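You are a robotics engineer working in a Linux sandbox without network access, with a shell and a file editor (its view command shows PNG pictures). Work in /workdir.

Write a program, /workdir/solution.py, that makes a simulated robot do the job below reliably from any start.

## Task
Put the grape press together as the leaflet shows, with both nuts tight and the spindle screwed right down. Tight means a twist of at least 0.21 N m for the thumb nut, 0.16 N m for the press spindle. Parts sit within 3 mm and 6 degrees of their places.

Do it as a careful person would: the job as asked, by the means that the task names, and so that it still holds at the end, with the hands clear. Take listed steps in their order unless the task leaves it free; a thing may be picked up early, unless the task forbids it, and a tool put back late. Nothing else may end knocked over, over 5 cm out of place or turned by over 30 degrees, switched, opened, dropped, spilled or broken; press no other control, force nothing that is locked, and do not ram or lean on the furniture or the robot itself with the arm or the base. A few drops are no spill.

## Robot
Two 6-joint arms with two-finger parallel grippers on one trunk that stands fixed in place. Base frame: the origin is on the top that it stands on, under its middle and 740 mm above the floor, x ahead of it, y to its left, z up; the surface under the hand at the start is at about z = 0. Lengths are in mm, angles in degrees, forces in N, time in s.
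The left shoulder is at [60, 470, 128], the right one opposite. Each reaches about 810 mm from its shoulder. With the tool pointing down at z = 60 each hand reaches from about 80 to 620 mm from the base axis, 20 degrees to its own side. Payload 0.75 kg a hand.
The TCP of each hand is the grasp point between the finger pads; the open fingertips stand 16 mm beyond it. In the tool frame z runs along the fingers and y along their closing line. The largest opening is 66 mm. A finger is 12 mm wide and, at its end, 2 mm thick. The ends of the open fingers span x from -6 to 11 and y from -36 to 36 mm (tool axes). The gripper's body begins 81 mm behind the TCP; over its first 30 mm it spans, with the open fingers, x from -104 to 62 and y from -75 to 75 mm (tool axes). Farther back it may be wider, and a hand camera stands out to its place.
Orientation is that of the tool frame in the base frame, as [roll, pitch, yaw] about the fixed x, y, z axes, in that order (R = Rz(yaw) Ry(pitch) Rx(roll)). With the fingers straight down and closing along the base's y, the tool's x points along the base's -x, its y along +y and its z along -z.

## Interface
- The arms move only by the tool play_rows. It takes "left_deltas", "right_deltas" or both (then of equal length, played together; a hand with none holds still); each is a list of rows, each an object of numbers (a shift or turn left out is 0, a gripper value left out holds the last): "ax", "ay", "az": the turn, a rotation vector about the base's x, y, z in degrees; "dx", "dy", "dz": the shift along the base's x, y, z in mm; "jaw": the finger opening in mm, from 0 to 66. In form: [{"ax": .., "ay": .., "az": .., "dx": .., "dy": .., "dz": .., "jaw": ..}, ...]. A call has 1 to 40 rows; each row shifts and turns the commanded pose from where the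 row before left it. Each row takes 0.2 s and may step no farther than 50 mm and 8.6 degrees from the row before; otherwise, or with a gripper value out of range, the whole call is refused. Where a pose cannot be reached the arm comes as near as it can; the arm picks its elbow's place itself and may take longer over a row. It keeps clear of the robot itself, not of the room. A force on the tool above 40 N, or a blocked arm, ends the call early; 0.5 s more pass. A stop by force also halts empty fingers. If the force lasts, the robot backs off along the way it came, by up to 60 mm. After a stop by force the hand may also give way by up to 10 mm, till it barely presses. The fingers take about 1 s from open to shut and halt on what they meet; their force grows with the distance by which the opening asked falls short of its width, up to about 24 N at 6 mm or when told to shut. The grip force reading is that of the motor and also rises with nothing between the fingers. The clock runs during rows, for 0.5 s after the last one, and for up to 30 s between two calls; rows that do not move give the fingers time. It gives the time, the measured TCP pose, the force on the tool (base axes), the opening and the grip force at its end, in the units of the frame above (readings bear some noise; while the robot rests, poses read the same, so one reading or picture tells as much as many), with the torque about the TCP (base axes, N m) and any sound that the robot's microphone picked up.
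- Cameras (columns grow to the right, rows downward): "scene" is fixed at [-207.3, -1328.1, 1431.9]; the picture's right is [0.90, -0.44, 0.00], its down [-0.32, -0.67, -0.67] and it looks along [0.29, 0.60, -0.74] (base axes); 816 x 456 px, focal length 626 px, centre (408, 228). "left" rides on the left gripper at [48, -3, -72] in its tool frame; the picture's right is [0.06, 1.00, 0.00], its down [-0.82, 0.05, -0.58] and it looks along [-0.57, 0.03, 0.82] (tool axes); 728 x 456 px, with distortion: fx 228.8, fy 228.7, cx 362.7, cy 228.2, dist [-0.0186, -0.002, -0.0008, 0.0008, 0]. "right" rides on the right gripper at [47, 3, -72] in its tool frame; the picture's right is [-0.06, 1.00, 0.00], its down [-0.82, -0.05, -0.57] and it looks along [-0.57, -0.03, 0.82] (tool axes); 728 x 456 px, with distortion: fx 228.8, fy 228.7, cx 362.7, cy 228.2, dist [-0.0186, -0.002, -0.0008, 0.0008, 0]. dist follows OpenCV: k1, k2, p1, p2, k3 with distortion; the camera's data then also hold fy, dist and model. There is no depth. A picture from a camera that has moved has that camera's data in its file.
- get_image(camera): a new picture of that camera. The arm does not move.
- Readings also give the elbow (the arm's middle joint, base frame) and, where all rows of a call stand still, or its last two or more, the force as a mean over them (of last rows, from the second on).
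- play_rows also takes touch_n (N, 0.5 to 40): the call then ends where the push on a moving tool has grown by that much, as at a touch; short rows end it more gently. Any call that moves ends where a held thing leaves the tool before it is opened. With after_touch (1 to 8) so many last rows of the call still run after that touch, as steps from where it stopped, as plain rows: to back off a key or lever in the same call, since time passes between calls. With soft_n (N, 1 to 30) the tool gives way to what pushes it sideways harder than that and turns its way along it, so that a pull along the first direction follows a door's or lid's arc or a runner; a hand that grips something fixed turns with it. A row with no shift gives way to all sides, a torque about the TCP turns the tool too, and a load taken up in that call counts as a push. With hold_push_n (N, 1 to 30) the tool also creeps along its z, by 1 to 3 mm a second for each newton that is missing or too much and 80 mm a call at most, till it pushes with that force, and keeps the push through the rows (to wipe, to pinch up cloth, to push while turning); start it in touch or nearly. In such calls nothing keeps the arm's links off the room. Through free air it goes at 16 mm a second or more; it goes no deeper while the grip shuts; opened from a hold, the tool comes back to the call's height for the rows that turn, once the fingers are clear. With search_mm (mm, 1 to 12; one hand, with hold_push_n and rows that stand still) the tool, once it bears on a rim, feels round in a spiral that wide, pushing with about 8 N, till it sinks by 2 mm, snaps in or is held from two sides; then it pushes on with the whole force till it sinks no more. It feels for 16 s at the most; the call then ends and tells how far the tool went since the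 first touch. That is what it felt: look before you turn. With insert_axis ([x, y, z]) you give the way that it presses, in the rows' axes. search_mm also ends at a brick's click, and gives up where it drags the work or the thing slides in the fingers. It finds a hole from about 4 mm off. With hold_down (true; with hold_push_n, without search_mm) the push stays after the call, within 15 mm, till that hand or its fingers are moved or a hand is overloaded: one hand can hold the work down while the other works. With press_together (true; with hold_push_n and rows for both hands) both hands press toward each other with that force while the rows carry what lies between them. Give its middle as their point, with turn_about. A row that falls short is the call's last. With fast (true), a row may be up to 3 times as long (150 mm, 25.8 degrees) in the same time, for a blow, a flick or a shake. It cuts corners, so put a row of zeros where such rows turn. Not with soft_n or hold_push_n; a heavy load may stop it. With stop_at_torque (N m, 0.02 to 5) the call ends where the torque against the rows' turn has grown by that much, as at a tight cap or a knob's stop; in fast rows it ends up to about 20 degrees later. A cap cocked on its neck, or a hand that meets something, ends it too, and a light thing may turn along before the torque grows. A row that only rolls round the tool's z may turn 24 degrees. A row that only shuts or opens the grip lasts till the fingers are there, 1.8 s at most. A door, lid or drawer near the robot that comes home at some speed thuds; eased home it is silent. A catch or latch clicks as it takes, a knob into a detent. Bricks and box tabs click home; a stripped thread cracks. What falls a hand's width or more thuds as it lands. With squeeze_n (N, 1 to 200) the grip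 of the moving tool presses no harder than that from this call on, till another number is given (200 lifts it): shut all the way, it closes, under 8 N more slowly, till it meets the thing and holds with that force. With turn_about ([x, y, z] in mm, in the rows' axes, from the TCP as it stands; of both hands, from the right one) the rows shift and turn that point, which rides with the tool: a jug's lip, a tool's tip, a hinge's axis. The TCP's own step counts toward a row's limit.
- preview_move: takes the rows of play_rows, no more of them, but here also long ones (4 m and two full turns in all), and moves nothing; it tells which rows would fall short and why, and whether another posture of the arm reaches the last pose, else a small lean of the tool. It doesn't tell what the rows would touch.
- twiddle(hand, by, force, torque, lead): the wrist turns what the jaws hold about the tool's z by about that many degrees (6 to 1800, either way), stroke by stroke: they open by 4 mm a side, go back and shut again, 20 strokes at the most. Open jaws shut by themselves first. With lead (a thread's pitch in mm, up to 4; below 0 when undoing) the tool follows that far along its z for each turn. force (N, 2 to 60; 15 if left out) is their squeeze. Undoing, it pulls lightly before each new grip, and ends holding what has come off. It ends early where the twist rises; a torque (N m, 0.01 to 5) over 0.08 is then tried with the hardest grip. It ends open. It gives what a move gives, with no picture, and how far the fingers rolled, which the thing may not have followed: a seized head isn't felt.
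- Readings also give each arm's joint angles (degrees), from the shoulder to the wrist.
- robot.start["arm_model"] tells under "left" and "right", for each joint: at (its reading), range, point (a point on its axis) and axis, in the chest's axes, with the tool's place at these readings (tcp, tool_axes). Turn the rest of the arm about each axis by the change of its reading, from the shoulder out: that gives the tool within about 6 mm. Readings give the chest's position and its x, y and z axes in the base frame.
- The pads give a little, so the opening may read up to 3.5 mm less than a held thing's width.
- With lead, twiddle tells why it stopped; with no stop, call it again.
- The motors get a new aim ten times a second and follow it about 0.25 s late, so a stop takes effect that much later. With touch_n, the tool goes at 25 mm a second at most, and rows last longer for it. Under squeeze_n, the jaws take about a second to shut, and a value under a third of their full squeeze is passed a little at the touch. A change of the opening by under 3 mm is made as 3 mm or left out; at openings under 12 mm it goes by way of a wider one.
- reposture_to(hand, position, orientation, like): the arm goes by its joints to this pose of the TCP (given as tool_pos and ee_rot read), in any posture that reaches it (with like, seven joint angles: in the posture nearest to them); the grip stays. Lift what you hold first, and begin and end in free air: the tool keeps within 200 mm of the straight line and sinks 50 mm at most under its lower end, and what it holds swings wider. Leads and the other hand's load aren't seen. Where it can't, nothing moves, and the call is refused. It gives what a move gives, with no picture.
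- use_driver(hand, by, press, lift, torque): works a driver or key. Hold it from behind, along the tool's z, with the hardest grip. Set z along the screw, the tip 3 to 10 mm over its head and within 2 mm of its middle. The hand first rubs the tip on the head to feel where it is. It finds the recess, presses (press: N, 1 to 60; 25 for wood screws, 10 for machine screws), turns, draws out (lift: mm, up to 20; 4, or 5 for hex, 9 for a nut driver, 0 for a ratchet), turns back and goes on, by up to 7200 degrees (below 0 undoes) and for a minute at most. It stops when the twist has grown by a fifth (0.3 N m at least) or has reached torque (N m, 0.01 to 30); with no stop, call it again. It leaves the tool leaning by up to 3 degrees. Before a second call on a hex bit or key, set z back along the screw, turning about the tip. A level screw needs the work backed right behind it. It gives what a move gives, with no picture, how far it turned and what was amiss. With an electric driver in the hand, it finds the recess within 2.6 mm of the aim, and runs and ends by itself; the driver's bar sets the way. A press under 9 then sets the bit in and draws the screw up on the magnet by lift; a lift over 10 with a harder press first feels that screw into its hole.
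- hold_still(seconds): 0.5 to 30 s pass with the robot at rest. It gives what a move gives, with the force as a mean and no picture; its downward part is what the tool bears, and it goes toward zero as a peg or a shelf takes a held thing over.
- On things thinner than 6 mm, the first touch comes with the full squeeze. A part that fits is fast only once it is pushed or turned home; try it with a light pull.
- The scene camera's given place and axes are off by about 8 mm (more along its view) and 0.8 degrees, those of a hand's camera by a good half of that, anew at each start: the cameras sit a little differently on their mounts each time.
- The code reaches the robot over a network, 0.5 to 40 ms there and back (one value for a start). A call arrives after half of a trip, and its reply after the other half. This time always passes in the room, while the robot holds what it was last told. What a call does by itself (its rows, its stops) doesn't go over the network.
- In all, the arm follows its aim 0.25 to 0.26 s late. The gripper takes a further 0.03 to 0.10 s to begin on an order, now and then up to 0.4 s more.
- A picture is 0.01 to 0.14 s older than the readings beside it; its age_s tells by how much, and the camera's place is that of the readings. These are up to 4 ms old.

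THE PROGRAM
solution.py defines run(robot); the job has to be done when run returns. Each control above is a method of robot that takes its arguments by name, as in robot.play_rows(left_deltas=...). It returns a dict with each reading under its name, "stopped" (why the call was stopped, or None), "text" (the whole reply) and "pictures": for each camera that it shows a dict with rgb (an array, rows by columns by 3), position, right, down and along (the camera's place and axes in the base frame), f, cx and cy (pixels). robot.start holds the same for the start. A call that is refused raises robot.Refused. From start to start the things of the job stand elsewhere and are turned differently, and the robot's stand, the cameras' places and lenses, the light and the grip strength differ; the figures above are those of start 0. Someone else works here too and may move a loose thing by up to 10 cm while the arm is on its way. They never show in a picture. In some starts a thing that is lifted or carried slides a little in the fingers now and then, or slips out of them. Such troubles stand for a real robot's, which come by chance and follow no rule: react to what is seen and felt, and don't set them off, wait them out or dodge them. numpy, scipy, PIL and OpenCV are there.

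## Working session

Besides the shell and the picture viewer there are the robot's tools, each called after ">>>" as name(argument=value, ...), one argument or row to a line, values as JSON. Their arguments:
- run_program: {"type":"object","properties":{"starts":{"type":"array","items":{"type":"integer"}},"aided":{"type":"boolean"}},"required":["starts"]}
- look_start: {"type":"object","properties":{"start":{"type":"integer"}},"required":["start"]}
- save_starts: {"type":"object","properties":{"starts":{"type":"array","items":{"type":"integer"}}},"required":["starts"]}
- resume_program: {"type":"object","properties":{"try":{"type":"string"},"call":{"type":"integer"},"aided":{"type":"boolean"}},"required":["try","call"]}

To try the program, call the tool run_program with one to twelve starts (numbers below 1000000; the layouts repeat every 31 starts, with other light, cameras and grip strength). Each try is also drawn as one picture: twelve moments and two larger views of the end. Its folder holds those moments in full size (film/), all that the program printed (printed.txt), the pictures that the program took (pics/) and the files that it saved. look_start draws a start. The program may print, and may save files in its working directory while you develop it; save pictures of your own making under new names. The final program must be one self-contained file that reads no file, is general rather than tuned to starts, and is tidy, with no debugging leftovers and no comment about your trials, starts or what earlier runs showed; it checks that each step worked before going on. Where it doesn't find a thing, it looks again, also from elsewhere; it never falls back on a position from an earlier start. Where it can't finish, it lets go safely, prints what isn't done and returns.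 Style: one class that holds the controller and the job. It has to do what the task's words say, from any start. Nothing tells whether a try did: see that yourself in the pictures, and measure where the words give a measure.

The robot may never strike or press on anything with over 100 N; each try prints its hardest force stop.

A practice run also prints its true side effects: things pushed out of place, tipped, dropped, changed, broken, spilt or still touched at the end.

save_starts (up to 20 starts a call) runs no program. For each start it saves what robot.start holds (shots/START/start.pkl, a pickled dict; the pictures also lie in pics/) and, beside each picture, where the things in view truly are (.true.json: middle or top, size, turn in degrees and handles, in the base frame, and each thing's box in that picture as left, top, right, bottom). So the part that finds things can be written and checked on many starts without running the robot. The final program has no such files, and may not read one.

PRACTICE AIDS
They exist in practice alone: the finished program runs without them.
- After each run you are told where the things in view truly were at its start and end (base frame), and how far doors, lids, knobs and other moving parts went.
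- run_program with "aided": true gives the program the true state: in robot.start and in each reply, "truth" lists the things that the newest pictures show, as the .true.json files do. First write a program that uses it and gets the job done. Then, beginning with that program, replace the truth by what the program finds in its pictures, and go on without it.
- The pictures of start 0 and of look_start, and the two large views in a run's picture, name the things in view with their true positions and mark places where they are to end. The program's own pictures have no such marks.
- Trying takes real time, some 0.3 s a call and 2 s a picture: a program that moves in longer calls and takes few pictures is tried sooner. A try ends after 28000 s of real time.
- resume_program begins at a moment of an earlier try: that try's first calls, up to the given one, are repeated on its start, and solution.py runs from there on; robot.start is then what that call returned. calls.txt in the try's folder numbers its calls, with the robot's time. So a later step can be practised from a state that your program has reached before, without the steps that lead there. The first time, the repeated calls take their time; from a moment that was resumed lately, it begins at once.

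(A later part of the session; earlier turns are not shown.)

```bash
cd /workdir/src; cat a_geo.py b_shape.py c_parts.py
```

```text
"""Puts the grape press together with two arms, guided by the hand cameras.

Lengths are in mm and angles in degrees. A pose is a 4x4 matrix, in the base frame unless said otherwise.
"""
from contextlib import suppress
from functools import cache
from itertools import product
from types import SimpleNamespace as Record

import cv2
import numpy as np
from scipy.optimize import least_squares, linear_sum_assignment
from scipy.spatial.transform import Rotation


# ---------------------------------------------------------------- poses

def frame(place=(0, 0, 0), turn=(0, 0, 0)):
    pose = np.eye(4)
    pose[:3, :3] = cv2.Rodrigues(np.radians(np.array(turn, float)))[0]
    pose[:3, 3] = place
    return pose


def shift(x=0.0, y=0.0, z=0.0):
    return frame((x, y, z))


def about(axis, angle):
    """The turn about the x, y or z axis (0, 1, 2); an array of angles gives an array of poses."""
    pose = np.zeros(np.shape(angle) + (4, 4)) + np.eye(4)
    i, j = (axis + 1) % 3, (axis + 2) % 3
    pose[..., i, i] = pose[..., j, j] = np.cos(np.radians(angle))
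    pose[..., j, i] = np.sin(np.radians(angle))
    pose[..., i, j] = -pose[..., j, i]
    return pose


def pointing(yaw, lean=0.0):
    """A tool that points down, its camera facing yaw and its fingers swung toward there by lean."""
    return about(2, yaw) @ about(1, 180 - lean)


def inverse(pose):
    return np.linalg.inv(pose)


def carry(pose, points):
    return np.asarray(points, float) @ np.swapaxes(pose[..., :3, :3], -1, -2) + (
        pose[..., None, :3, 3] if np.ndim(points) > 1 else pose[..., :3, 3])


def twist(pose):
    """A pose as its shift and its rotation vector."""
    return np.concatenate([pose[..., :3, 3], Rotation.from_matrix(pose[..., :3, :3]).as_rotvec(degrees=True)], -1)


def between(a, b, share):
    turn = frame(turn=share * twist(inverse(a) @ b)[3:])
    return shift(*(share * (b[:3, 3] - a[:3, 3]))) @ a @ turn


def level(pose):
    """The pose set down flat on the table."""
    return shift(*pose[:2, 3]) @ about(2, heading(pose[:, 0]))


def heading(vector):
    return np.degrees(np.arctan2(vector[1], vector[0]))


def tilt(pose):
    return np.degrees(np.arccos(np.clip(pose[2, 2], -1, 1)))


def wrapped(angle, period=360):
    return (angle + period / 2) % period - period / 2


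def length(vectors):
    return np.linalg.norm(vectors, axis=-1)


def apart(a, b):
    """The level distance between two poses."""
    return length(a[:2, 3] - b[:2, 3])


# ---------------------------------------------------------------- the arm
# Joints: waist, shoulder, elbow, forearm roll, wrist pitch, wrist roll.

SHOULDER = {"left": shift(60, 470, 128), "right": shift(60, -470, 128)}
UPPER_ARM, FOREARM, HAND = shift(60, 0, 300), shift(300), shift(200) @ about(1, 90)
JOINT_LOW = {"left": np.array([-75, -95, 24, -120, 15, -168]), "right": np.array([-110, -95, 24, -120, 15, -168])}
JOINT_HIGH = {"left": np.array([75, 66, 165, 120, 121, 168]), "right": np.array([75, 66, 165, 120, 121, 168])}
JOINT_MIDDLE = np.array([0, 10, 70, 0, 90, 0])
# Friction and weight keep a joint off its aim. These are first guesses at the aim's lead while a joint turns back and on,
# and what each mm of reach adds to it, and a heavy part in the hand to that.
LEAD = np.array([[-0.13, -1.0, -0.7, -0.15, -0.3, -0.2], [0.13, -0.2, -0.1, 0.15, 0.15, 0.2]])
LEAD_PER_MM, LOAD_PER_MM = np.array([[[-0.0024], [0]], [[-0.0014], [-0.0007]]]) * (0, 1, 0, 0, 0, 0)
SMALLEST_TURN = np.array([0.04, 0.1, 0.06, 0.25, 0.3, 0.25])
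# A calibration holds six joint offsets, six joint gains, the shoulder's shift and the camera's twist.
CALIBRATION_SPREAD = np.r_[1.5, 1.5, 1.5, 4, 2, 4, [0.006] * 6, 1.5, 1.5, 1.5, 4, 4, 4, 0.5, 0.5, 0.5]


def links(side, joints):
    """The poses of the elbow, the wrist and the tool."""
    q = np.moveaxis(np.asarray(joints, float), -1, 0)
    elbow = SHOULDER[side] @ about(2, q[0]) @ about(1, q[1]) @ UPPER_ARM @ about(1, q[2] - 90)
    wrist = elbow @ about(0, q[3]) @ FOREARM @ about(1, q[4])
    return elbow, wrist, wrist @ about(0, q[5]) @ HAND


def solve(side, tool):
    """The joint angles of a tool pose; beyond reach they are those of the stretched arm."""
    wrist = inverse(SHOULDER[side]) @ tool @ inverse(HAND)
    x, y, z = wrist[:3, 3]
    out, upper, fore = np.hypot(x, y), length(UPPER_ARM[:3, 3]), FOREARM[0, 3]
    span = np.hypot(out, z)
    rise = np.arctan2(z, out) + np.arccos(np.clip((upper ** 2 + span ** 2 - fore ** 2) / (2 * upper * span), -1, 1))
    shoulder = heading(UPPER_ARM[[0, 2], 3]) - np.degrees(rise)
    pitch = -heading((out - upper * np.cos(rise), z - upper * np.sin(rise)))
    m = (about(2, heading((x, y))) @ about(1, pitch)).T @ wrist
    return np.array([heading((x, y)), shoulder, pitch - shoulder + 90, heading((-m[2, 0], m[1, 0])),
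                     np.degrees(np.arccos(np.clip(m[0, 0], -1, 1))), heading((m[0, 2], m[0, 1]))])


def joint_room(side, joints):
    return np.minimum(joints - JOINT_LOW[side], JOINT_HIGH[side] - joints).min(-1)


def joint_errors(joints, calibration):
    return calibration[:6] + calibration[6:12] * (joints - JOINT_MIDDLE)


def true_links(side, joints, calibration):
    return [shift(*calibration[12:15]) @ pose for pose in links(side, joints + joint_errors(joints, calibration))]


def rows_between(pose, goal):
    """Rows that lead from one commanded pose to another, rounded as the robot does it, and the pose they end in."""
    def step():
        return np.r_[goal[:3, 3] - pose[:3, 3], twist(goal @ inverse(pose))[3:]]

    rows = []
    for parts in range(int(max(length(step().reshape(2, 3)) / (49, 8.5))) + 1, 0, -1):
        row = np.r_[(step()[:3] / parts).round(1), (step()[3:] / parts).round(2)]
        pose = frame(pose[:3, 3] + row[:3], row[3:]) @ shift(*-pose[:3, 3]) @ pose
        rows.append(dict(zip(("dx", "dy", "dz", "ax", "ay", "az"), row.tolist())))
    return rows, pose


def calibrated(mounts, sightings):
    """The calibration of each arm and the pan's pose that best explain the sightings of the pan and the fingers.

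    A sighting is a side, its joints (None for the fingers), the pose in the camera frame and its weights."""
    def unpack(values):
        return {"left": values[:21], "right": values[21:42]}, shift(*values[42:44]) @ about(2, values[44])

    def misses(values):
        calibrations, pan = unpack(values)
        cameras = {side: mounts[side] @ frame(own[15:18], own[18:]) for side, own in calibrations.items()}
        errors = [values[:42] / np.tile(CALIBRATION_SPREAD, 2)]
        for (side, of_pan), (joints, seen, weights) in groups.items():
            pose = cameras[side] @ seen
            if of_pan:
                pose = inverse(pan) @ true_links(side, joints, calibrations[side])[2] @ pose
            error = (weights @ twist(inverse(pose))[..., None])[..., 0]
            errors.append((error / (1 + np.square(error).sum(1, keepdims=True) / 30) ** 0.35).ravel())
        return np.concatenate(errors)

    groups, start = {}, np.zeros(45)
    for side, joints, seen, weights in sightings:
        groups.setdefault((side, joints is not None), []).append((joints, seen, weights))
        if joints is not None:
            pan = links(side, joints)[2] @ mounts[side] @ seen
            start[42:] = *pan[:2, 3], heading(pan[:, 0])
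    groups = {key: [np.array(column) for column in zip(*rows)] for key, rows in groups.items()}
    return unpack(least_squares(misses, start, x_scale=np.r_[np.tile(CALIBRATION_SPREAD, 2), 5, 5, 1], ftol=1e-5).x)


# ---------------------------------------------------------------- solids
# A solid is (pose, half sizes, bore): a box where bore is None, else a drum or tube about its z.

def box(x, y, z, pose=np.eye(4)):
    """A box between the given pairs of coordinates."""
    span = np.array([x, y, z], float)
    return pose @ frame(span.mean(1)), np.ptp(span, axis=1) / 2, None


def drum(radius, z, pose=np.eye(4), bore=0.0):
    return box((-radius, radius), (-radius, radius), z, pose)[:2] + (bore,)


def placed(pose, solids):
    return [(pose @ own, half, bore) for own, half, bore in solids]


def gaps(points, solids, horizon=80.0):
    """Each point's distance from the nearest solid, up to the horizon; below zero inside one."""
    nearest = np.full(len(points), horizon)
    low, high = points.min(0) - horizon, points.max(0) + horizon
    for pose, half, bore in solids:
        extent = np.abs(pose[:3, :3]) @ half
        if (pose[:3, 3] + extent < low).any() or (pose[:3, 3] - extent > high).any():
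            continue
        local = np.abs(pose[:3, :3].T @ (points - pose[:3, 3]).T)
        out = local - half[:, None]
        if bore is not None:
            radius = np.hypot(local[0], local[1])
            out = np.stack([np.maximum(radius - half[0], bore - radius) if bore else radius - half[0], out[2]])
        nearest = np.minimum(nearest, np.sqrt((np.maximum(out, 0) ** 2).sum(0)) + np.minimum(out.max(0), 0))
    return nearest


def hidden(eye, points, solids):
    """Which points a solid hides from the eye."""
    distance = length(eye - points)
    rays = (eye - points) / distance[:, None]
    along, blocked = np.full(len(points), 1.0), np.zeros(len(points), bool)
    for _ in range(18):
        gap = gaps(points + np.minimum(along, distance)[:, None] * rays, solids)
        blocked |= gap < -0.05
        along += np.maximum(gap, 1 + 0.12 * along)
    return blocked


# ---------------------------------------------------------------- edges
# Edges are rows of a point and the unit tangent there.

def line(a, b, step=2.5):
    a, b = np.array(a, float), np.array(b, float)
    size = length(b - a)
    along = np.linspace(min(1.5 / size, 0.25), 1 - min(1.5 / size, 0.25), int(np.clip(size / step, 3, 30)))
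    return np.c_[a + along[:, None] * (b - a), np.tile((b - a) / size, (len(along), 1))]


def circle(radius, z, x=0.0, y=0.0):
    angle = np.linspace(0, 2 * np.pi, int(np.clip(2.5 * radius, 12, 90)), endpoint=False)
    cos, sin = np.cos(angle), np.sin(angle)
    return np.c_[x + radius * cos, y + radius * sin, 0 * cos + z, -sin, cos, 0 * cos]


def rectangle(x, y, z):
    corners = [(x, y, z), (-x, y, z), (-x, -y, z), (x, -y, z)]
    return np.vstack([line(corners[k - 1], corners[k]) for k in range(4)])


def uprights(x, y, z):
    return np.vstack([line((i * x, j * y, z[0]), (i * x, j * y, z[1])) for i, j in product((-1, 1), (-1, 1))])


def moved(pose, edges):
    return np.c_[carry(pose, edges[:, :3]), edges[:, 3:] @ pose[:3, :3].T]


def flanks(solid, eye):
    """The two straight outlines of a drum as the eye sees it."""
    pose, (radius, _, half), _ = solid
    x, y, _ = carry(inverse(pose), eye)
    spread = np.degrees(np.arccos(min(radius / np.hypot(x, y), 1)))
    side = line((radius, 0, -half), (radius, 0, half))
    return np.vstack([moved(pose @ about(2, heading((x, y)) + turn), side) for turn in (-spread, spread)])


def outline(centre, radius, eye):
    """A ball as the eye sees it."""
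    x, y, z = eye - centre
    return moved(shift(*centre) @ about(2, heading((x, y))) @ about(1, heading((z, np.hypot(x, y)))), circle(radius, 0))


# ---------------------------------------------------------------- shapes

def shape(solids, edges, drums=(), balls=(), period=0, patch=None):
    """A thing's solids and what shows of it: sharp edges, the flanks of drums and the outlines of balls.

    It looks the same after a turn by period about its z (0: by any). The patch is a tint, a height and the
    flat figure by which it is found on the table."""
    return Record(solids=list(solids), edges=np.vstack(edges), drums=list(drums), balls=list(balls), period=period,
                  patch=patch, rest=np.eye(4))


def joined(members):
    """Several shapes, each given with its pose, as one."""
    return shape([solid for own, pose in members for solid in placed(pose, own.solids)],
                 [moved(pose, own.edges) for own, pose in members],
                 [solid for own, pose in members for solid in placed(pose, own.drums)],
                 [(carry(pose, centre), radius) for own, pose in members for centre, radius in own.balls])


def visible_edges(own, eye):
    edges = np.vstack([own.edges] + [flanks(solid, eye) for solid in own.drums]
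                      + [outline(centre, radius, eye) for centre, radius in own.balls])
    return edges[~hidden(eye, edges[:, :3], own.solids)]


# ---------------------------------------------------------------- the parts
# Each part's origin is the middle of its underside, as it stands in the press.

FLOOR, RING_TOP, POST_TOP, STUD_TOP, POCKET_RADIUS, POST_RADIUS = 24.0, 38.0, 156.0, 188.0, 70.45, 115.0
PLATE_SEAT, HOOP_SEAT, BEAM_SEAT, NUT_SEAT, SPINDLE_SEAT = 40.5, 100.0, 150.0, 170.0, 125.0
FLAT = (-20, 20)


def pan_shape():
    tangent = np.tan(np.radians(15))
    pocket = np.vstack([line((57.8, -57.8 * tangent, RING_TOP), (57.8, 57.8 * tangent, RING_TOP), 6),
                        line((82.15, -82.15 * tangent, RING_TOP), (82.15, 82.15 * tangent, RING_TOP), 8),
                        moved(shift(POCKET_RADIUS), rectangle(6.4, 14.3, RING_TOP))[::2]])
    rim = np.vstack([circle(95.3, RING_TOP), circle(100.4, RING_TOP)])
    edges = [moved(about(2, 30 * k), pocket) for k in range(12)]
    edges.append(rim[(np.abs(rim[:, 1]) > 18) & ((np.abs(rim[:, 0]) > 20) | (rim[:, 1] > 0))])
    solids = [drum(83.6, (0, RING_TOP), bore=58.3), drum(100.5, (0, RING_TOP), bore=95.3), drum(100, (0, FLOOR)),
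              box((-17.4, 17.4), (-121, -100), (10, RING_TOP))]
    posts = []
    for side in (-1, 1):
        post = shift(side * POST_RADIUS)
        edges += [line((side * 17.4, -101, RING_TOP), (side * 17.4, -121, RING_TOP)),
                  moved(post, rectangle(16, 15.7, RING_TOP - 1.8))]
        solids.append(box((-16, 16), (-15.6, 15.6), (0, RING_TOP - 1.9), post))
        posts += [drum(7.5, (RING_TOP, POST_TOP), post), drum(4, (POST_TOP, STUD_TOP), post)]
    patch = [drum(101, FLAT), box((-131, 131), (-15, 15), FLAT), box((-17, 17), (-121, 0), FLAT)]
    return shape(solids + posts, edges, posts, period=360, patch=("red", RING_TOP, patch))


def turned_shape(steps, tint, bore=None):
    """A stack of drums, each given by its radius and the height of its top."""
    tops = [0] + [top for _, top in steps]
    drums = [drum(radius, (tops[k], top)) for k, (radius, top) in enumerate(steps)]
    edges = [circle(radius, z) for k, (radius, top) in enumerate(steps) for z in (tops[k], top)]
    edges += [circle(bore, tops[-1])] if bore else []
    return shape(drums, edges, drums, patch=(tint, max(steps)[1], [drum(max(steps)[0], FLAT)]))


def brick_shape(x, y, height, period, tint, more=()):
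    return shape([box((-x, x), (-y, y), (0, height))],
                 [rectangle(x, y, height), rectangle(x, y, 0), uprights(x, y, (0, height)), *more],
                 period=period, patch=(tint, height, [box((-x, x), (-y, y), FLAT)]))


def beam_shape():
    beam = brick_shape(131.8, 15.8, 20, 180, "red", [circle(14, 28), circle(6.2, 28)]
                       + [circle(4.5, 20, side * POST_RADIUS) for side in (-1, 1)])
    beam.drums = [drum(14, (20, 28))]
    beam.solids += beam.drums
    return beam


def spindle_shape():
    bar = shift(z=BAR_HEIGHT) @ about(0, 90)
    drums = [drum(4.4, (1, 23)), drum(5.2, (25, 53)), drum(13.2, (53, 83)), drum(4.4, (-41, 41), bar)]
    knobs = [drum(6.5, (side * 42, side * 54), bar) for side in (-1, 1)]
    return shape(drums + knobs, [circle(13.2, 53), circle(13.2, 83), circle(3.4, 0)], drums,
                 [((0, side * 48.4, BAR_HEIGHT), 7.5) for side in (-1, 1)], 180)


def at_rest(own, rest, period, patch):
    """A shape as it lies on the table; rest is its pose there."""
    lying = joined([(own, rest)])
    lying.period, lying.patch, lying.rest = period, patch, rest
    return lying


BAR_HEIGHT = 72.0
PAN, BEAM, SPINDLE = pan_shape(), beam_shape(), spindle_shape()
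DRAIN = turned_shape([(56.5, 12), (8.4, 33.3)], "warm")
PLATE = turned_shape([(62.5, 12), (16.9, 82), (12, 85)], "warm")
NUT = turned_shape([(8, 4), (15, 14)], "warm", 4.1)
HOOP = shape([drum(84, (0, 18), bore=80), drum(84, (14, 18), bore=65.2)], [circle(84, 18), circle(65.2, 18), circle(84, 0)],
             period=30, patch=("dark", 18, [drum(84, FLAT, bore=65)]))
STAVE = shape([box((-14, 14), (-6, 6), (2.3, 87.7)), box((-12.55, 12.55), (-4.55, 4.55), (0, 90))],
              [rectangle(12.55, 4.55, 90), rectangle(14, 6, 87.7), rectangle(14, 6, 2.3), uprights(14, 6, (2.3, 87.7))],
              period=180)
RACK = brick_shape(72, 45, 25.5, 180, "warm")
SLOTS = [shift(x, y, 6) for x, y in product((-46, 0, 46), (-27, 27))]
FULL_RACK = at_rest(joined([(RACK, np.eye(4))] + [(STAVE, slot) for slot in SLOTS]), np.eye(4), 180, RACK.patch)
BLOCK = brick_shape(29.7, 29.7, 59.5, 90, "warm", [circle(7.2, 59.5)])
SPINDLE_REST = shift(z=13.2) @ about(1, 90) @ shift(z=-BAR_HEIGHT)
LYING_SPINDLE = at_rest(SPINDLE, SPINDLE_REST, 360, ("dark", 13, [drum(7.5, FLAT, shift(0, y)) for y in (-48.4, 48.4)]))
LYING_STAVES = [at_rest(STAVE, shift(z=z) @ about(2, yaw) @ about(axis, 90) @ shift(z=-45), 180,
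                        ("warm", 2 * z, [box((-45, 45), (-y, y), FLAT)])) for axis, yaw, y, z in ((0, 90, 14, 6), (1, 0, 6, 14))]
SHEET = shift(z=1) @ about(1, -60) @ shift(150.5)
LEAFLET = shape([box((-150, 150), (-211, 211), (-20, 0), SHEET)], [moved(SHEET, rectangle(150.5, 211.5, 0))], period=50,
                patch=("pale", 12, [box((7, 40), (-211, 211), FLAT)]))


def finger_shape(gap):
    """The outlines of the fingertips, in the tool frame."""
    outlines = (((-0.4, 0, 16), (9.1, 0, 16)), ((9.1, 2.3, 16), (14.6, 12, -9.1)), ((-0.4, 0, 16), (-17.2, 4.8, -28.5)))
    return shape([], [line(*(np.add(ends, (0, gap / 2 - 0.1, 0)) * (1, side, 1)), 1.5)
                      for ends in outlines for side in (-1, 1)])
```

```bash
cd /workdir/src; cat d_see.py e_hand.py
```

```text
# ---------------------------------------------------------------- pictures

def finger_shadow(gap):
    """Sets of points in the tool frame whose hulls cover the fingers and their carriages in the hand camera's picture."""
    blade = [(9.5, -1, 18), (-8, -1, 18), (9.5, 4, 18), (16, 14, -9), (23, 25, -33), (-30, 2, -45), (-30, 5, -80), (0, 7, -66)]
    carriage = [(27, 12, -42), (27, 200, -42), (-20, 200, -80), (-30, 5, -80)]
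    return [np.add(points, (0, gap / 2, 0)) * (1, side, 1) for points in (blade, carriage) for side in (-1, 1)]


def make_view(picture, camera, tool, gap):
    view = Record(pose=camera, eye=camera[:3, 3], image=cv2.GaussianBlur(picture["rgb"].astype(np.float32), (0, 0), 0.6),
                  focal=np.array([picture["f"], picture.get("fy", picture["f"])]),
                  centre=np.array([picture["cx"], picture["cy"]]), lens=picture.get("dist", np.zeros(5)))
    cover = np.zeros(view.image.shape[:2], np.uint8)
    for finger in finger_shadow(gap):
        local = carry(inverse(camera) @ tool, finger)
        pixels = local[:, :2] / np.maximum(local[:, 2:], 2) * view.focal + view.centre
        cv2.fillConvexPoly(cover, cv2.convexHull(pixels.astype(np.int32)), 1)
    cover[[0, -1]] = cover[:, [0, -1]] = 1
    view.free = cv2.dilate(cover, np.ones((5, 5), np.uint8)) == 0
    return view


def project(view, points):
    local = (points - view.eye) @ view.pose[:3, :3]
    x, y = np.clip(np.moveaxis(local[..., :2] / np.maximum(local[..., 2:], 1e-3), -1, 0), -2.4, 2.4)
    k1, k2, p1, p2 = view.lens[:4]
    square = x * x + y * y
    radial = 1 + k1 * square + k2 * square ** 2
    return view.centre + view.focal * np.stack([x * radial + 2 * p1 * x * y + p2 * (square + 2 * x * x),
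                                                y * radial + 2 * p2 * x * y + p1 * (square + 2 * y * y)], -1)


def sample(image, pixels, smooth=cv2.INTER_LINEAR):
    return cv2.remap(image, pixels.astype(np.float32), None, smooth, borderMode=cv2.BORDER_REPLICATE)


def in_sight(view, pixels):
    column, row = np.moveaxis(np.clip(pixels.round(), 0, np.array(view.free.shape[::-1]) - 1).astype(int), -1, 0)
    return view.free[row, column]


def seek_edges(view, edges, radius):
    """Looks across each edge for a step in colour; gives its pixel, the direction of search and the step's sign (0: none)."""
    pixels = project(view, edges[:, :3])
    along = project(view, edges[:, :3] + 0.2 * edges[:, 3:]) - pixels
    along /= length(along)[:, None] + 1e-9
    across = along[:, ::-1] * (-1, 1)
    steps = np.arange(-radius - 1, radius + 1.1, 0.5)
    track = pixels[:, None] + steps[:, None] * across[:, None]
    colour = sum(sample(view.image, track + k * along[:, None], cv2.INTER_CUBIC) for k in (-1, 0, 1)) / 3
    change = colour[:, 2:] - colour[:, :-2]
    slope = length(change)
    before, middle, after = slope[:, :-2], slope[:, 1:-1], slope[:, 2:]
    strength = middle / np.sqrt(colour[:, 2:-2].mean(2).clip(0) / 100 + 0.2)
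    appeal = np.sqrt(strength) * ((middle >= before) & (middle > after)) * np.exp(-(steps[2:-2] / radius) ** 2)
    best = np.arange(len(edges)), appeal.argmax(1)
    curve = np.minimum(before - 2 * middle + after, -1e-6)[best]
    found = pixels + (steps[2:-2][best[1]] + np.clip(0.25 * (before - after)[best] / curve, -0.5, 0.5))[:, None] * across
    real = (appeal[best] > 0) & (strength[best] > 4) & in_sight(view, found)
    return found, across, real * np.sign(change[:, 1:-1][best].sum(1))


def fit(view, own, guess, spread, others=(), start=None, radii=(7, 5, 3.5, 2.5, 2)):
    """Lays a shape's edges on the picture. spread is the doubt in the guess, as a twist in the shape's frame."""
    pose, stiffness = guess if start is None else start, np.diag(1 / np.square(spread))
    nudges = np.array([frame(step[:3], step[3:]) for step in np.eye(7, 6, -1) * 0.01])
    for radius in radii:
        if radius in (radii[0], radii[-2]):
            whole = visible_edges(own, carry(inverse(pose), view.eye))
            edges = whole[in_sight(view, project(view, carry(pose, whole[:, :3])))]
            if len(edges) and len(others):
                edges = edges[~hidden(view.eye, carry(pose, edges[:, :3]), others)]
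            if len(edges) < 10:
                return NO_FIT
        found, across, sign = seek_edges(view, moved(pose, edges), radius)
        scale = max(0.45, radius / 5)
        for _ in range(3):
            misses = ((project(view, carry(pose @ nudges, edges[:, :3])) - found) * across).sum(-1)
            miss, slopes = misses[0], (misses[1:] - misses[0]) / 0.01
            weights = np.abs(sign) / (scale ** 2 + miss ** 2) * min(0.2, 20 / len(edges))
            weighted = slopes * weights
            weighted -= np.outer(weighted @ sign, weights * sign) / (weights.sum() + 11)   # blur may swell what is bright
            information = weighted @ slopes.T
            step = -np.linalg.solve(information + stiffness, weighted @ miss + stiffness @ twist(inverse(guess) @ pose))
            pose = pose @ frame(step[:3], step[3:])
    return Record(pose=pose, match=np.mean(np.abs(sign) * np.exp(-(miss / 0.8) ** 2)), share=len(edges) / len(whole),
                  information=information, frame=pose, doubt=np.linalg.inv(information + stiffness))


NO_FIT = Record(pose=None, match=0.0, share=0.0)
LOOSE = (40, 40, 30, 6, 6, 10)
PLAN_STEP = 3.0
PLAN = np.stack(np.meshgrid(np.arange(-110, 780, PLAN_STEP), np.arange(-780, 700, PLAN_STEP), indexing="ij"), -1)


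def covered(view, solids):
    """The pixels in which the solids show."""
    cover = np.zeros(view.free.shape, np.uint8)
    for pose, half, bore in solids:
        rim = circle(1, 1)[:, :3] if bore is not None else np.array(list(product((-1, 1), (-1, 1), (1,))))
        corners = np.vstack([rim, -rim]) * (half + 2)
        points = carry(pose, (corners + np.linspace(0, 1, 5)[:, None, None, None] * (corners[:, None] - corners)).reshape(-1, 3))
        points = points[(points - view.eye) @ view.pose[:3, 2] > 0.35 * length(points - view.eye)]
        if len(points):
            cv2.fillConvexPoly(cover, cv2.convexHull(project(view, points).astype(np.int32)), 1)
    return cover > 0


def grain(image):
    """The slope of a picture as complex numbers of doubled angle, so that an edge reads alike from both sides."""
    slope = np.atleast_3d(cv2.Sobel(image, -1, 1, 0) + 1j * cv2.Sobel(image, -1, 0, 1)) / 8
    return (slope ** 2).sum(2)


def plan_view(view, height, others):
    """The picture laid on a level plane: each spot's tints and grain, and whether it is seen."""
    pixels = project(view, np.dstack([PLAN, np.full(PLAN.shape[:2], height)]))
    seen = in_sight(view, pixels) & (length(PLAN - view.eye[:2]) < 1.7 * (view.eye[2] - height))
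    if seen.sum() < 200:
        return None
    rows, columns = (np.flatnonzero(seen.any(axis)) for axis in (1, 0))
    window = slice(rows[0], rows[-1] + 1), slice(columns[0], columns[-1] + 1)
    pixels, seen = pixels[window], seen[window]
    colour = sample(view.image, pixels) + 4
    tints = colour[seen] / colour[seen].mean(1, keepdims=True)
    colour /= np.median(tints[np.ptp(tints, axis=1) <= np.median(np.ptp(tints, axis=1))], axis=0)
    red, green, blue = np.moveaxis(colour, -1, 0)
    reddish = np.clip((1 - green / red - 0.42) / 0.12, 0, 1)
    coloured = np.clip((1 - blue / red - 0.11) / 0.1, 0, 1)
    ground = cv2.morphologyEx(cv2.blur(red * seen, (3, 3)), cv2.MORPH_CLOSE, np.ones((17, 17), np.uint8)) + 1
    slope = grain(np.log(colour))
    return dict(spots=PLAN[window], seen=seen * (1 - sample(covered(view, others).astype(np.float32), pixels)),
                red=reddish, warm=coloured * (1 - reddish), coloured=coloured, grain=slope / (np.abs(slope) + 0.003),
                dark=np.clip((1 - red / ground - 0.12) / 0.4, 0, 1) * (1 - coloured),
                pale=np.clip((red / np.median(red[seen]) - 1.15) / 0.2, 0, 1) * (1 - coloured))


def likely_places(view, own, count, others=()):
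    """Poses on the table at which the shape's patch of colour and its outline best match the picture."""
    tint, height, patch = own.patch
    plan = plan_view(view, height, others)
    if plan is None:
        return []

    def mean(layer, weights, total=None):
        weights = (weights / (total or weights.sum())).astype(np.float32)
        return cv2.filter2D((layer * plan["seen"]).astype(np.float32), -1, weights, borderType=cv2.BORDER_CONSTANT)

    reach = int(max(length(pose[:2, 3]) + length(half[:2]) for pose, half, _ in patch) / PLAN_STEP) + 8
    grid = np.mgrid[-reach:reach + 1, -reach:reach + 1, 0:1].reshape(3, -1).T * PLAN_STEP
    yaws = np.arange(-own.period / 2, own.period / 2, 180 / reach) if own.period else [0.0]
    scores = []
    for yaw in yaws:
        figure, body = (gaps(carry(shift(z=z) @ about(2, -yaw), grid), solids).reshape(2 * reach + 1, -1)
                        for z, solids in ((0, patch), (height - 2, own.solids)))
        inner, outer, rim = figure < -1, (figure > 3) & (figure < 13), grain(np.clip(0.5 - body / PLAN_STEP, 0, 1))
        seen = mean(1, inner)
        score = mean(plan[tint], inner) - 0.5 * mean(plan[tint if tint in ("dark", "pale") else "coloured"], outer)
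        score += sum(mean(part(plan["grain"]), part(rim), np.abs(rim).sum()) for part in (np.real, np.imag))
        scores.append(score / np.maximum(seen, 0.8) * (seen > 0.4) * (mean(plan[tint], inner) > 0.3))
    scores, places = np.array(scores), []
    while len(places) < count and scores.max() > 0.7:
        turn, row, column = np.unravel_index(scores.argmax(), scores.shape)
        spot = plan["spots"][row, column]
        places.append(shift(*spot) @ about(2, yaws[turn]))
        alike = np.abs(wrapped(np.subtract(yaws, yaws[turn]), own.period or 360)) < 40
        scores[alike[:, None, None] & (length(plan["spots"] - spot) < 20)] = 0
    return places


def best_fit(view, own, guess, spread, tries, others=(), pivot=np.eye(4), enough=0.72):
    """Fits from the guess and from poses scattered round it; gives the best match.

    spread is a twist in the frame pivot, which is given in the shape's frame."""
    own, guess = joined([(own, inverse(pivot))]), guess @ pivot
    random, best = np.random.default_rng(0), NO_FIT
    for attempt in range(tries):
        offset = random.normal(size=6) * np.minimum(spread, (5, 5, 5, 3, 3, 3)) * min(attempt / 3, 1)
        result = fit(view, own, guess, spread, others, start=guess @ frame(offset[:3], offset[3:]))
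        best = max(best, result, key=merit)
        if best.match > enough:
            break
    if best is not NO_FIT:
        best.pose = best.pose @ inverse(pivot)
    return best


def merit(result):
    return result.match * min(result.share / 0.5, 1)


def doubt_at(pose, result):
    """The covariance of a fit, as that of a twist in the frame of this pose."""
    relative = inverse(pose) @ result.frame
    levers = np.array([twist(relative @ frame(step[:3], step[3:]) @ inverse(relative)) for step in 0.01 * np.eye(6)]) / 0.01
    return levers.T @ result.doubt @ levers + np.diag(np.square([0.1] * 3 + [0.05] * 3))


def fused(part, base, part_again, base_again):
    """The poses of a part and its base from one view, bettered by how the two stand to each other in a second view."""
    news = twist(inverse(part.pose) @ base.pose @ inverse(base_again.pose) @ part_again.pose)
    doubts = [doubt_at(part.pose, part), doubt_at(part.pose, base)]
    weighed = np.linalg.solve(sum(doubts) + doubt_at(part_again.pose, part_again) + doubt_at(part_again.pose, base_again), news)
    own, other = (part.pose @ frame(step[:3], step[3:]) for step in (doubts[0] @ weighed, -doubts[1] @ weighed))
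    return own, other @ inverse(part.pose) @ base.pose


def right_way_round(views, pan):
    """The pan's ring looks alike after each twelfth of a turn; this gives the turn that also suits its posts and spout."""
    results = [[fit(view, PAN, pan @ about(2, turn), (3, 3, 3, 1, 1, 1), radii=(4, 2.5, 2)) for turn in range(0, 360, 30)]
               for view in views]
    return 30 * np.sum([[(result.match - 0.45) * result.share for result in row] for row in results], axis=0).argmax()


def sighting(view, result):
    """A fit as the thing's pose in the camera frame, with the matrix that weighs a miss of it."""
    seen = inverse(view.pose) @ result.pose
    wobble = np.array([twist(inverse(seen) @ frame(w[:3], w[3:]) @ seen) for w in np.diag([0.5] * 3 + [0.1] * 3)])
    doubt = np.linalg.inv(result.information + 1e-4 * np.eye(6)) + wobble.T @ wobble
    return seen, np.linalg.cholesky(np.linalg.inv(doubt)).T


# ---------------------------------------------------------------- the hand and its grasps
# Balls are rows of a centre and a radius.

PAD = np.array([3.5, 0, 10])   # the middle of the pads in the tool frame
WIDE = 66.0
FINGER_SECTIONS = np.array([(-70, -22, 22, 9, 28), (-45, -30, 28, 6, 25), (-20, -15, 17, 3, 16), (0, -7, 12.5, 1, 8),
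                            (16, -2, 9.5, 0, 2.2)])   # at each z: from x, to x, from y, to y
BODY = np.array([(x, y, -92, 13) for x in (-17, 17) for y in range(-68, 69, 17)]
                + [(x, y, -104, 21) for x in (-50, -72, -94) for y in (-12, 12)]
                + [(52, 0, -86, 17), (62, 0, -108, 24), (-45, 0, -135, 32), (0, 0, -135, 45), (0, 0, -190, 42)], float)
FOREARM_BALLS = np.array([(x, 0, 0, 36) for x in range(0, 300, 40)], float)
ROBOT = [drum(52, (0, 900))] + [solid for side in (-1, 1) for solid in (
    drum(108, (0, 25), shift(60, side * 470)), drum(68, (0, 165), shift(60, side * 470)))]


@cache
def hand_balls(gap):
    """The hand, with a margin that grows toward the wrist."""
    balls = []
    for z in (16, 10, 3, -5, -14, -24, -35, -46, -58, -70):
        x0, x1, y0, y1 = (np.interp(z, FINGER_SECTIONS[:, 0], column) for column in FINGER_SECTIONS.T[1:])
        balls += [(x, side * (gap / 2 + y), z, 0)
                  for x, y, side in product(np.linspace(x0, x1, 2 + int((x1 - x0) / 14)), (y0, y1), (-1, 1))]
    balls = np.vstack([balls, BODY])
    balls[:, 3] += np.clip(-0.05 * balls[:, 2], 0, 5)
    return balls


def hand_solids(gap):
    return [box((-115, 75), (-82, 82), (-190, -75))] + [
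        box((x0, x1), (-gap / 2 - y, gap / 2 + y), z) for x0, x1, y, z in ((-30, 28, 28, (-75, -20)), (-15, 17, 16, (-20, 0)),
                                                                          (-7, 13, 8, (0, 16)))]


def skin(solids):
    """Balls of no radius along the solids' outer lines."""
    balls = []
    for pose, (x, y, z), bore in solids:
        edges = [circle(x, height)[::2] for height in np.linspace(-z, z, 2 + int(z / 7))] if bore is not None else [
            rectangle(x, y, -z)[::2], rectangle(x, y, z)[::2], uprights(x, y, (-z, z))[::4]]
        balls.append(carry(pose, np.vstack(edges)[:, :3]))
    return np.pad(np.vstack(balls), ((0, 0), (0, 1)))


def room(poses, balls, solids, table=True):
    """For each pose, how far the balls that ride on it are from the solids and from the table."""
    points = carry(poses, balls[:, :3])
    nearest = gaps(points.reshape(-1, 3), solids).reshape(points.shape[:-1])
    return ((np.minimum(nearest, points[..., 2]) if table else nearest) - balls[:, 3]).min(-1)


def grasp(point, width, yaw=0, lean=0, roll=0, cost=0.0):
    """The pads' middle at a point of a part, with the hand leaning about the closing line and rolled across it."""
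    return Record(pose=shift(*point) @ pointing(yaw, lean) @ about(0, roll) @ shift(*-PAD), width=width, lean=lean,
                  cost=cost + abs(lean) / 20 + (lean < 0) * 0.3)


def leaning(x, y, tips, width, leans, yaw=0, cost=0.0):
    """Grasps whose fingertips reach down to the height tips."""
    return [grasp((x, y, tips + 6 * (np.cos(np.radians(lean)) + np.sin(np.radians(abs(lean))))), width, yaw, lean, cost=cost)
            for lean in leans]


LEANS = (0, 10, 20, 30, 42, -12, -24, -36, -46)
STAVE.grasps = (leaning(0, 0, 71, 12, LEANS[:8]) + leaning(0, 0, 78, 12, (0, 10), cost=1.5)
                + leaning(0, 0, 73, 28, LEANS[:8], 90, cost=1.0))
DRAIN.grasps = leaning(0, 0, 16, 17, LEANS)
PLATE.grasps = leaning(0, 0, 60, 34, LEANS)
HOOP.grasps = leaning(0, 74.6, 9.5, 19, LEANS) + leaning(0, -74.6, 9.5, 19, LEANS)
BEAM.grasps = leaning(0, 0, 4, 32, LEANS)
NUT.grasps = leaning(0, 0, 4, 30, LEANS) + leaning(0, 0, 4, 30, (3, 6), cost=3)
SPINDLE.grasps = [grasp((0, -26, BAR_HEIGHT), 9, yaw, lean, roll, cost=(yaw < 0) * 0.7)
                  for yaw, lean, roll in product((90, -90), (0, 20, -20), (-115, -90, -66, -52, 52, 66, 90, 115))]
# Threads: the heights at which a part begins to screw and is down, the fingertips' height and the width at which it is
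# turned, how far the fingers lift between strokes, and the wrist's twist, its friction included, at which it is tight.
NUT.thread = Record(start=177.5, seat=NUT_SEAT, pitch=1.25, turns=6, grip=6.5, width=30, lift=0, tight=0.31)
SPINDLE.thread = Record(start=155.0, seat=SPINDLE_SEAT, pitch=4.0, turns=8, grip=66, width=26, lift=24, tight=0.26)


def camera_on(target, distance, turn):
    """The tool pose with this turn from which the camera sees the target well above the fingers."""
    return shift(*(target - carry(turn, np.array([48, 0, -72]) + distance * np.array([-0.12, 0, 1])))) @ turn


def target(base, seat, depth, steepest=90):
    """A place for a part: its seat on a base (None: the table), how deep it enters and how far the hand may lean."""
    return Record(base=base, seat=seat, depth=depth, steepest=steepest)


def seat_of(place):
    return place.seat if place.base is None else place.base.pose @ place.seat


# Views of the pan for the calibration: swing, lean and roll of the hand, and the camera's distance.
PAN_VIEWS = ((0, 15, 0, 330), (-40, 25, 60, 330), (0, 15, 120, 310), (0, 35, 0, 360), (40, 25, -60, 330), (0, 15, -120, 310),
             (0, 0, -20, 290), (60, 25, 0, 340), (-60, 25, 20, 340), (0, 10, 75, 300), (0, 10, -75, 300), (0, 25, 0, 420))


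MOST_SETBACKS = 30


class Setback(Exception):
    """A step went wrong; it may be tried again."""


def looks_of(own):
    """The ways in which a loose shape may lie on the table."""
    return LYING_STAVES if own is STAVE else [LYING_SPINDLE] if own is SPINDLE else [own]


STOCK = (("right", "rack", RACK), ("left", "rack", RACK), ("left", "hoop", HOOP), ("left", "beam", BEAM),
         ("left", "thumb nut", NUT), ("left", "thumb nut", NUT), ("right", "pressing plate", PLATE),
         ("right", "block", BLOCK), ("right", "spindle", SPINDLE), ("right", "drain board", DRAIN))
```

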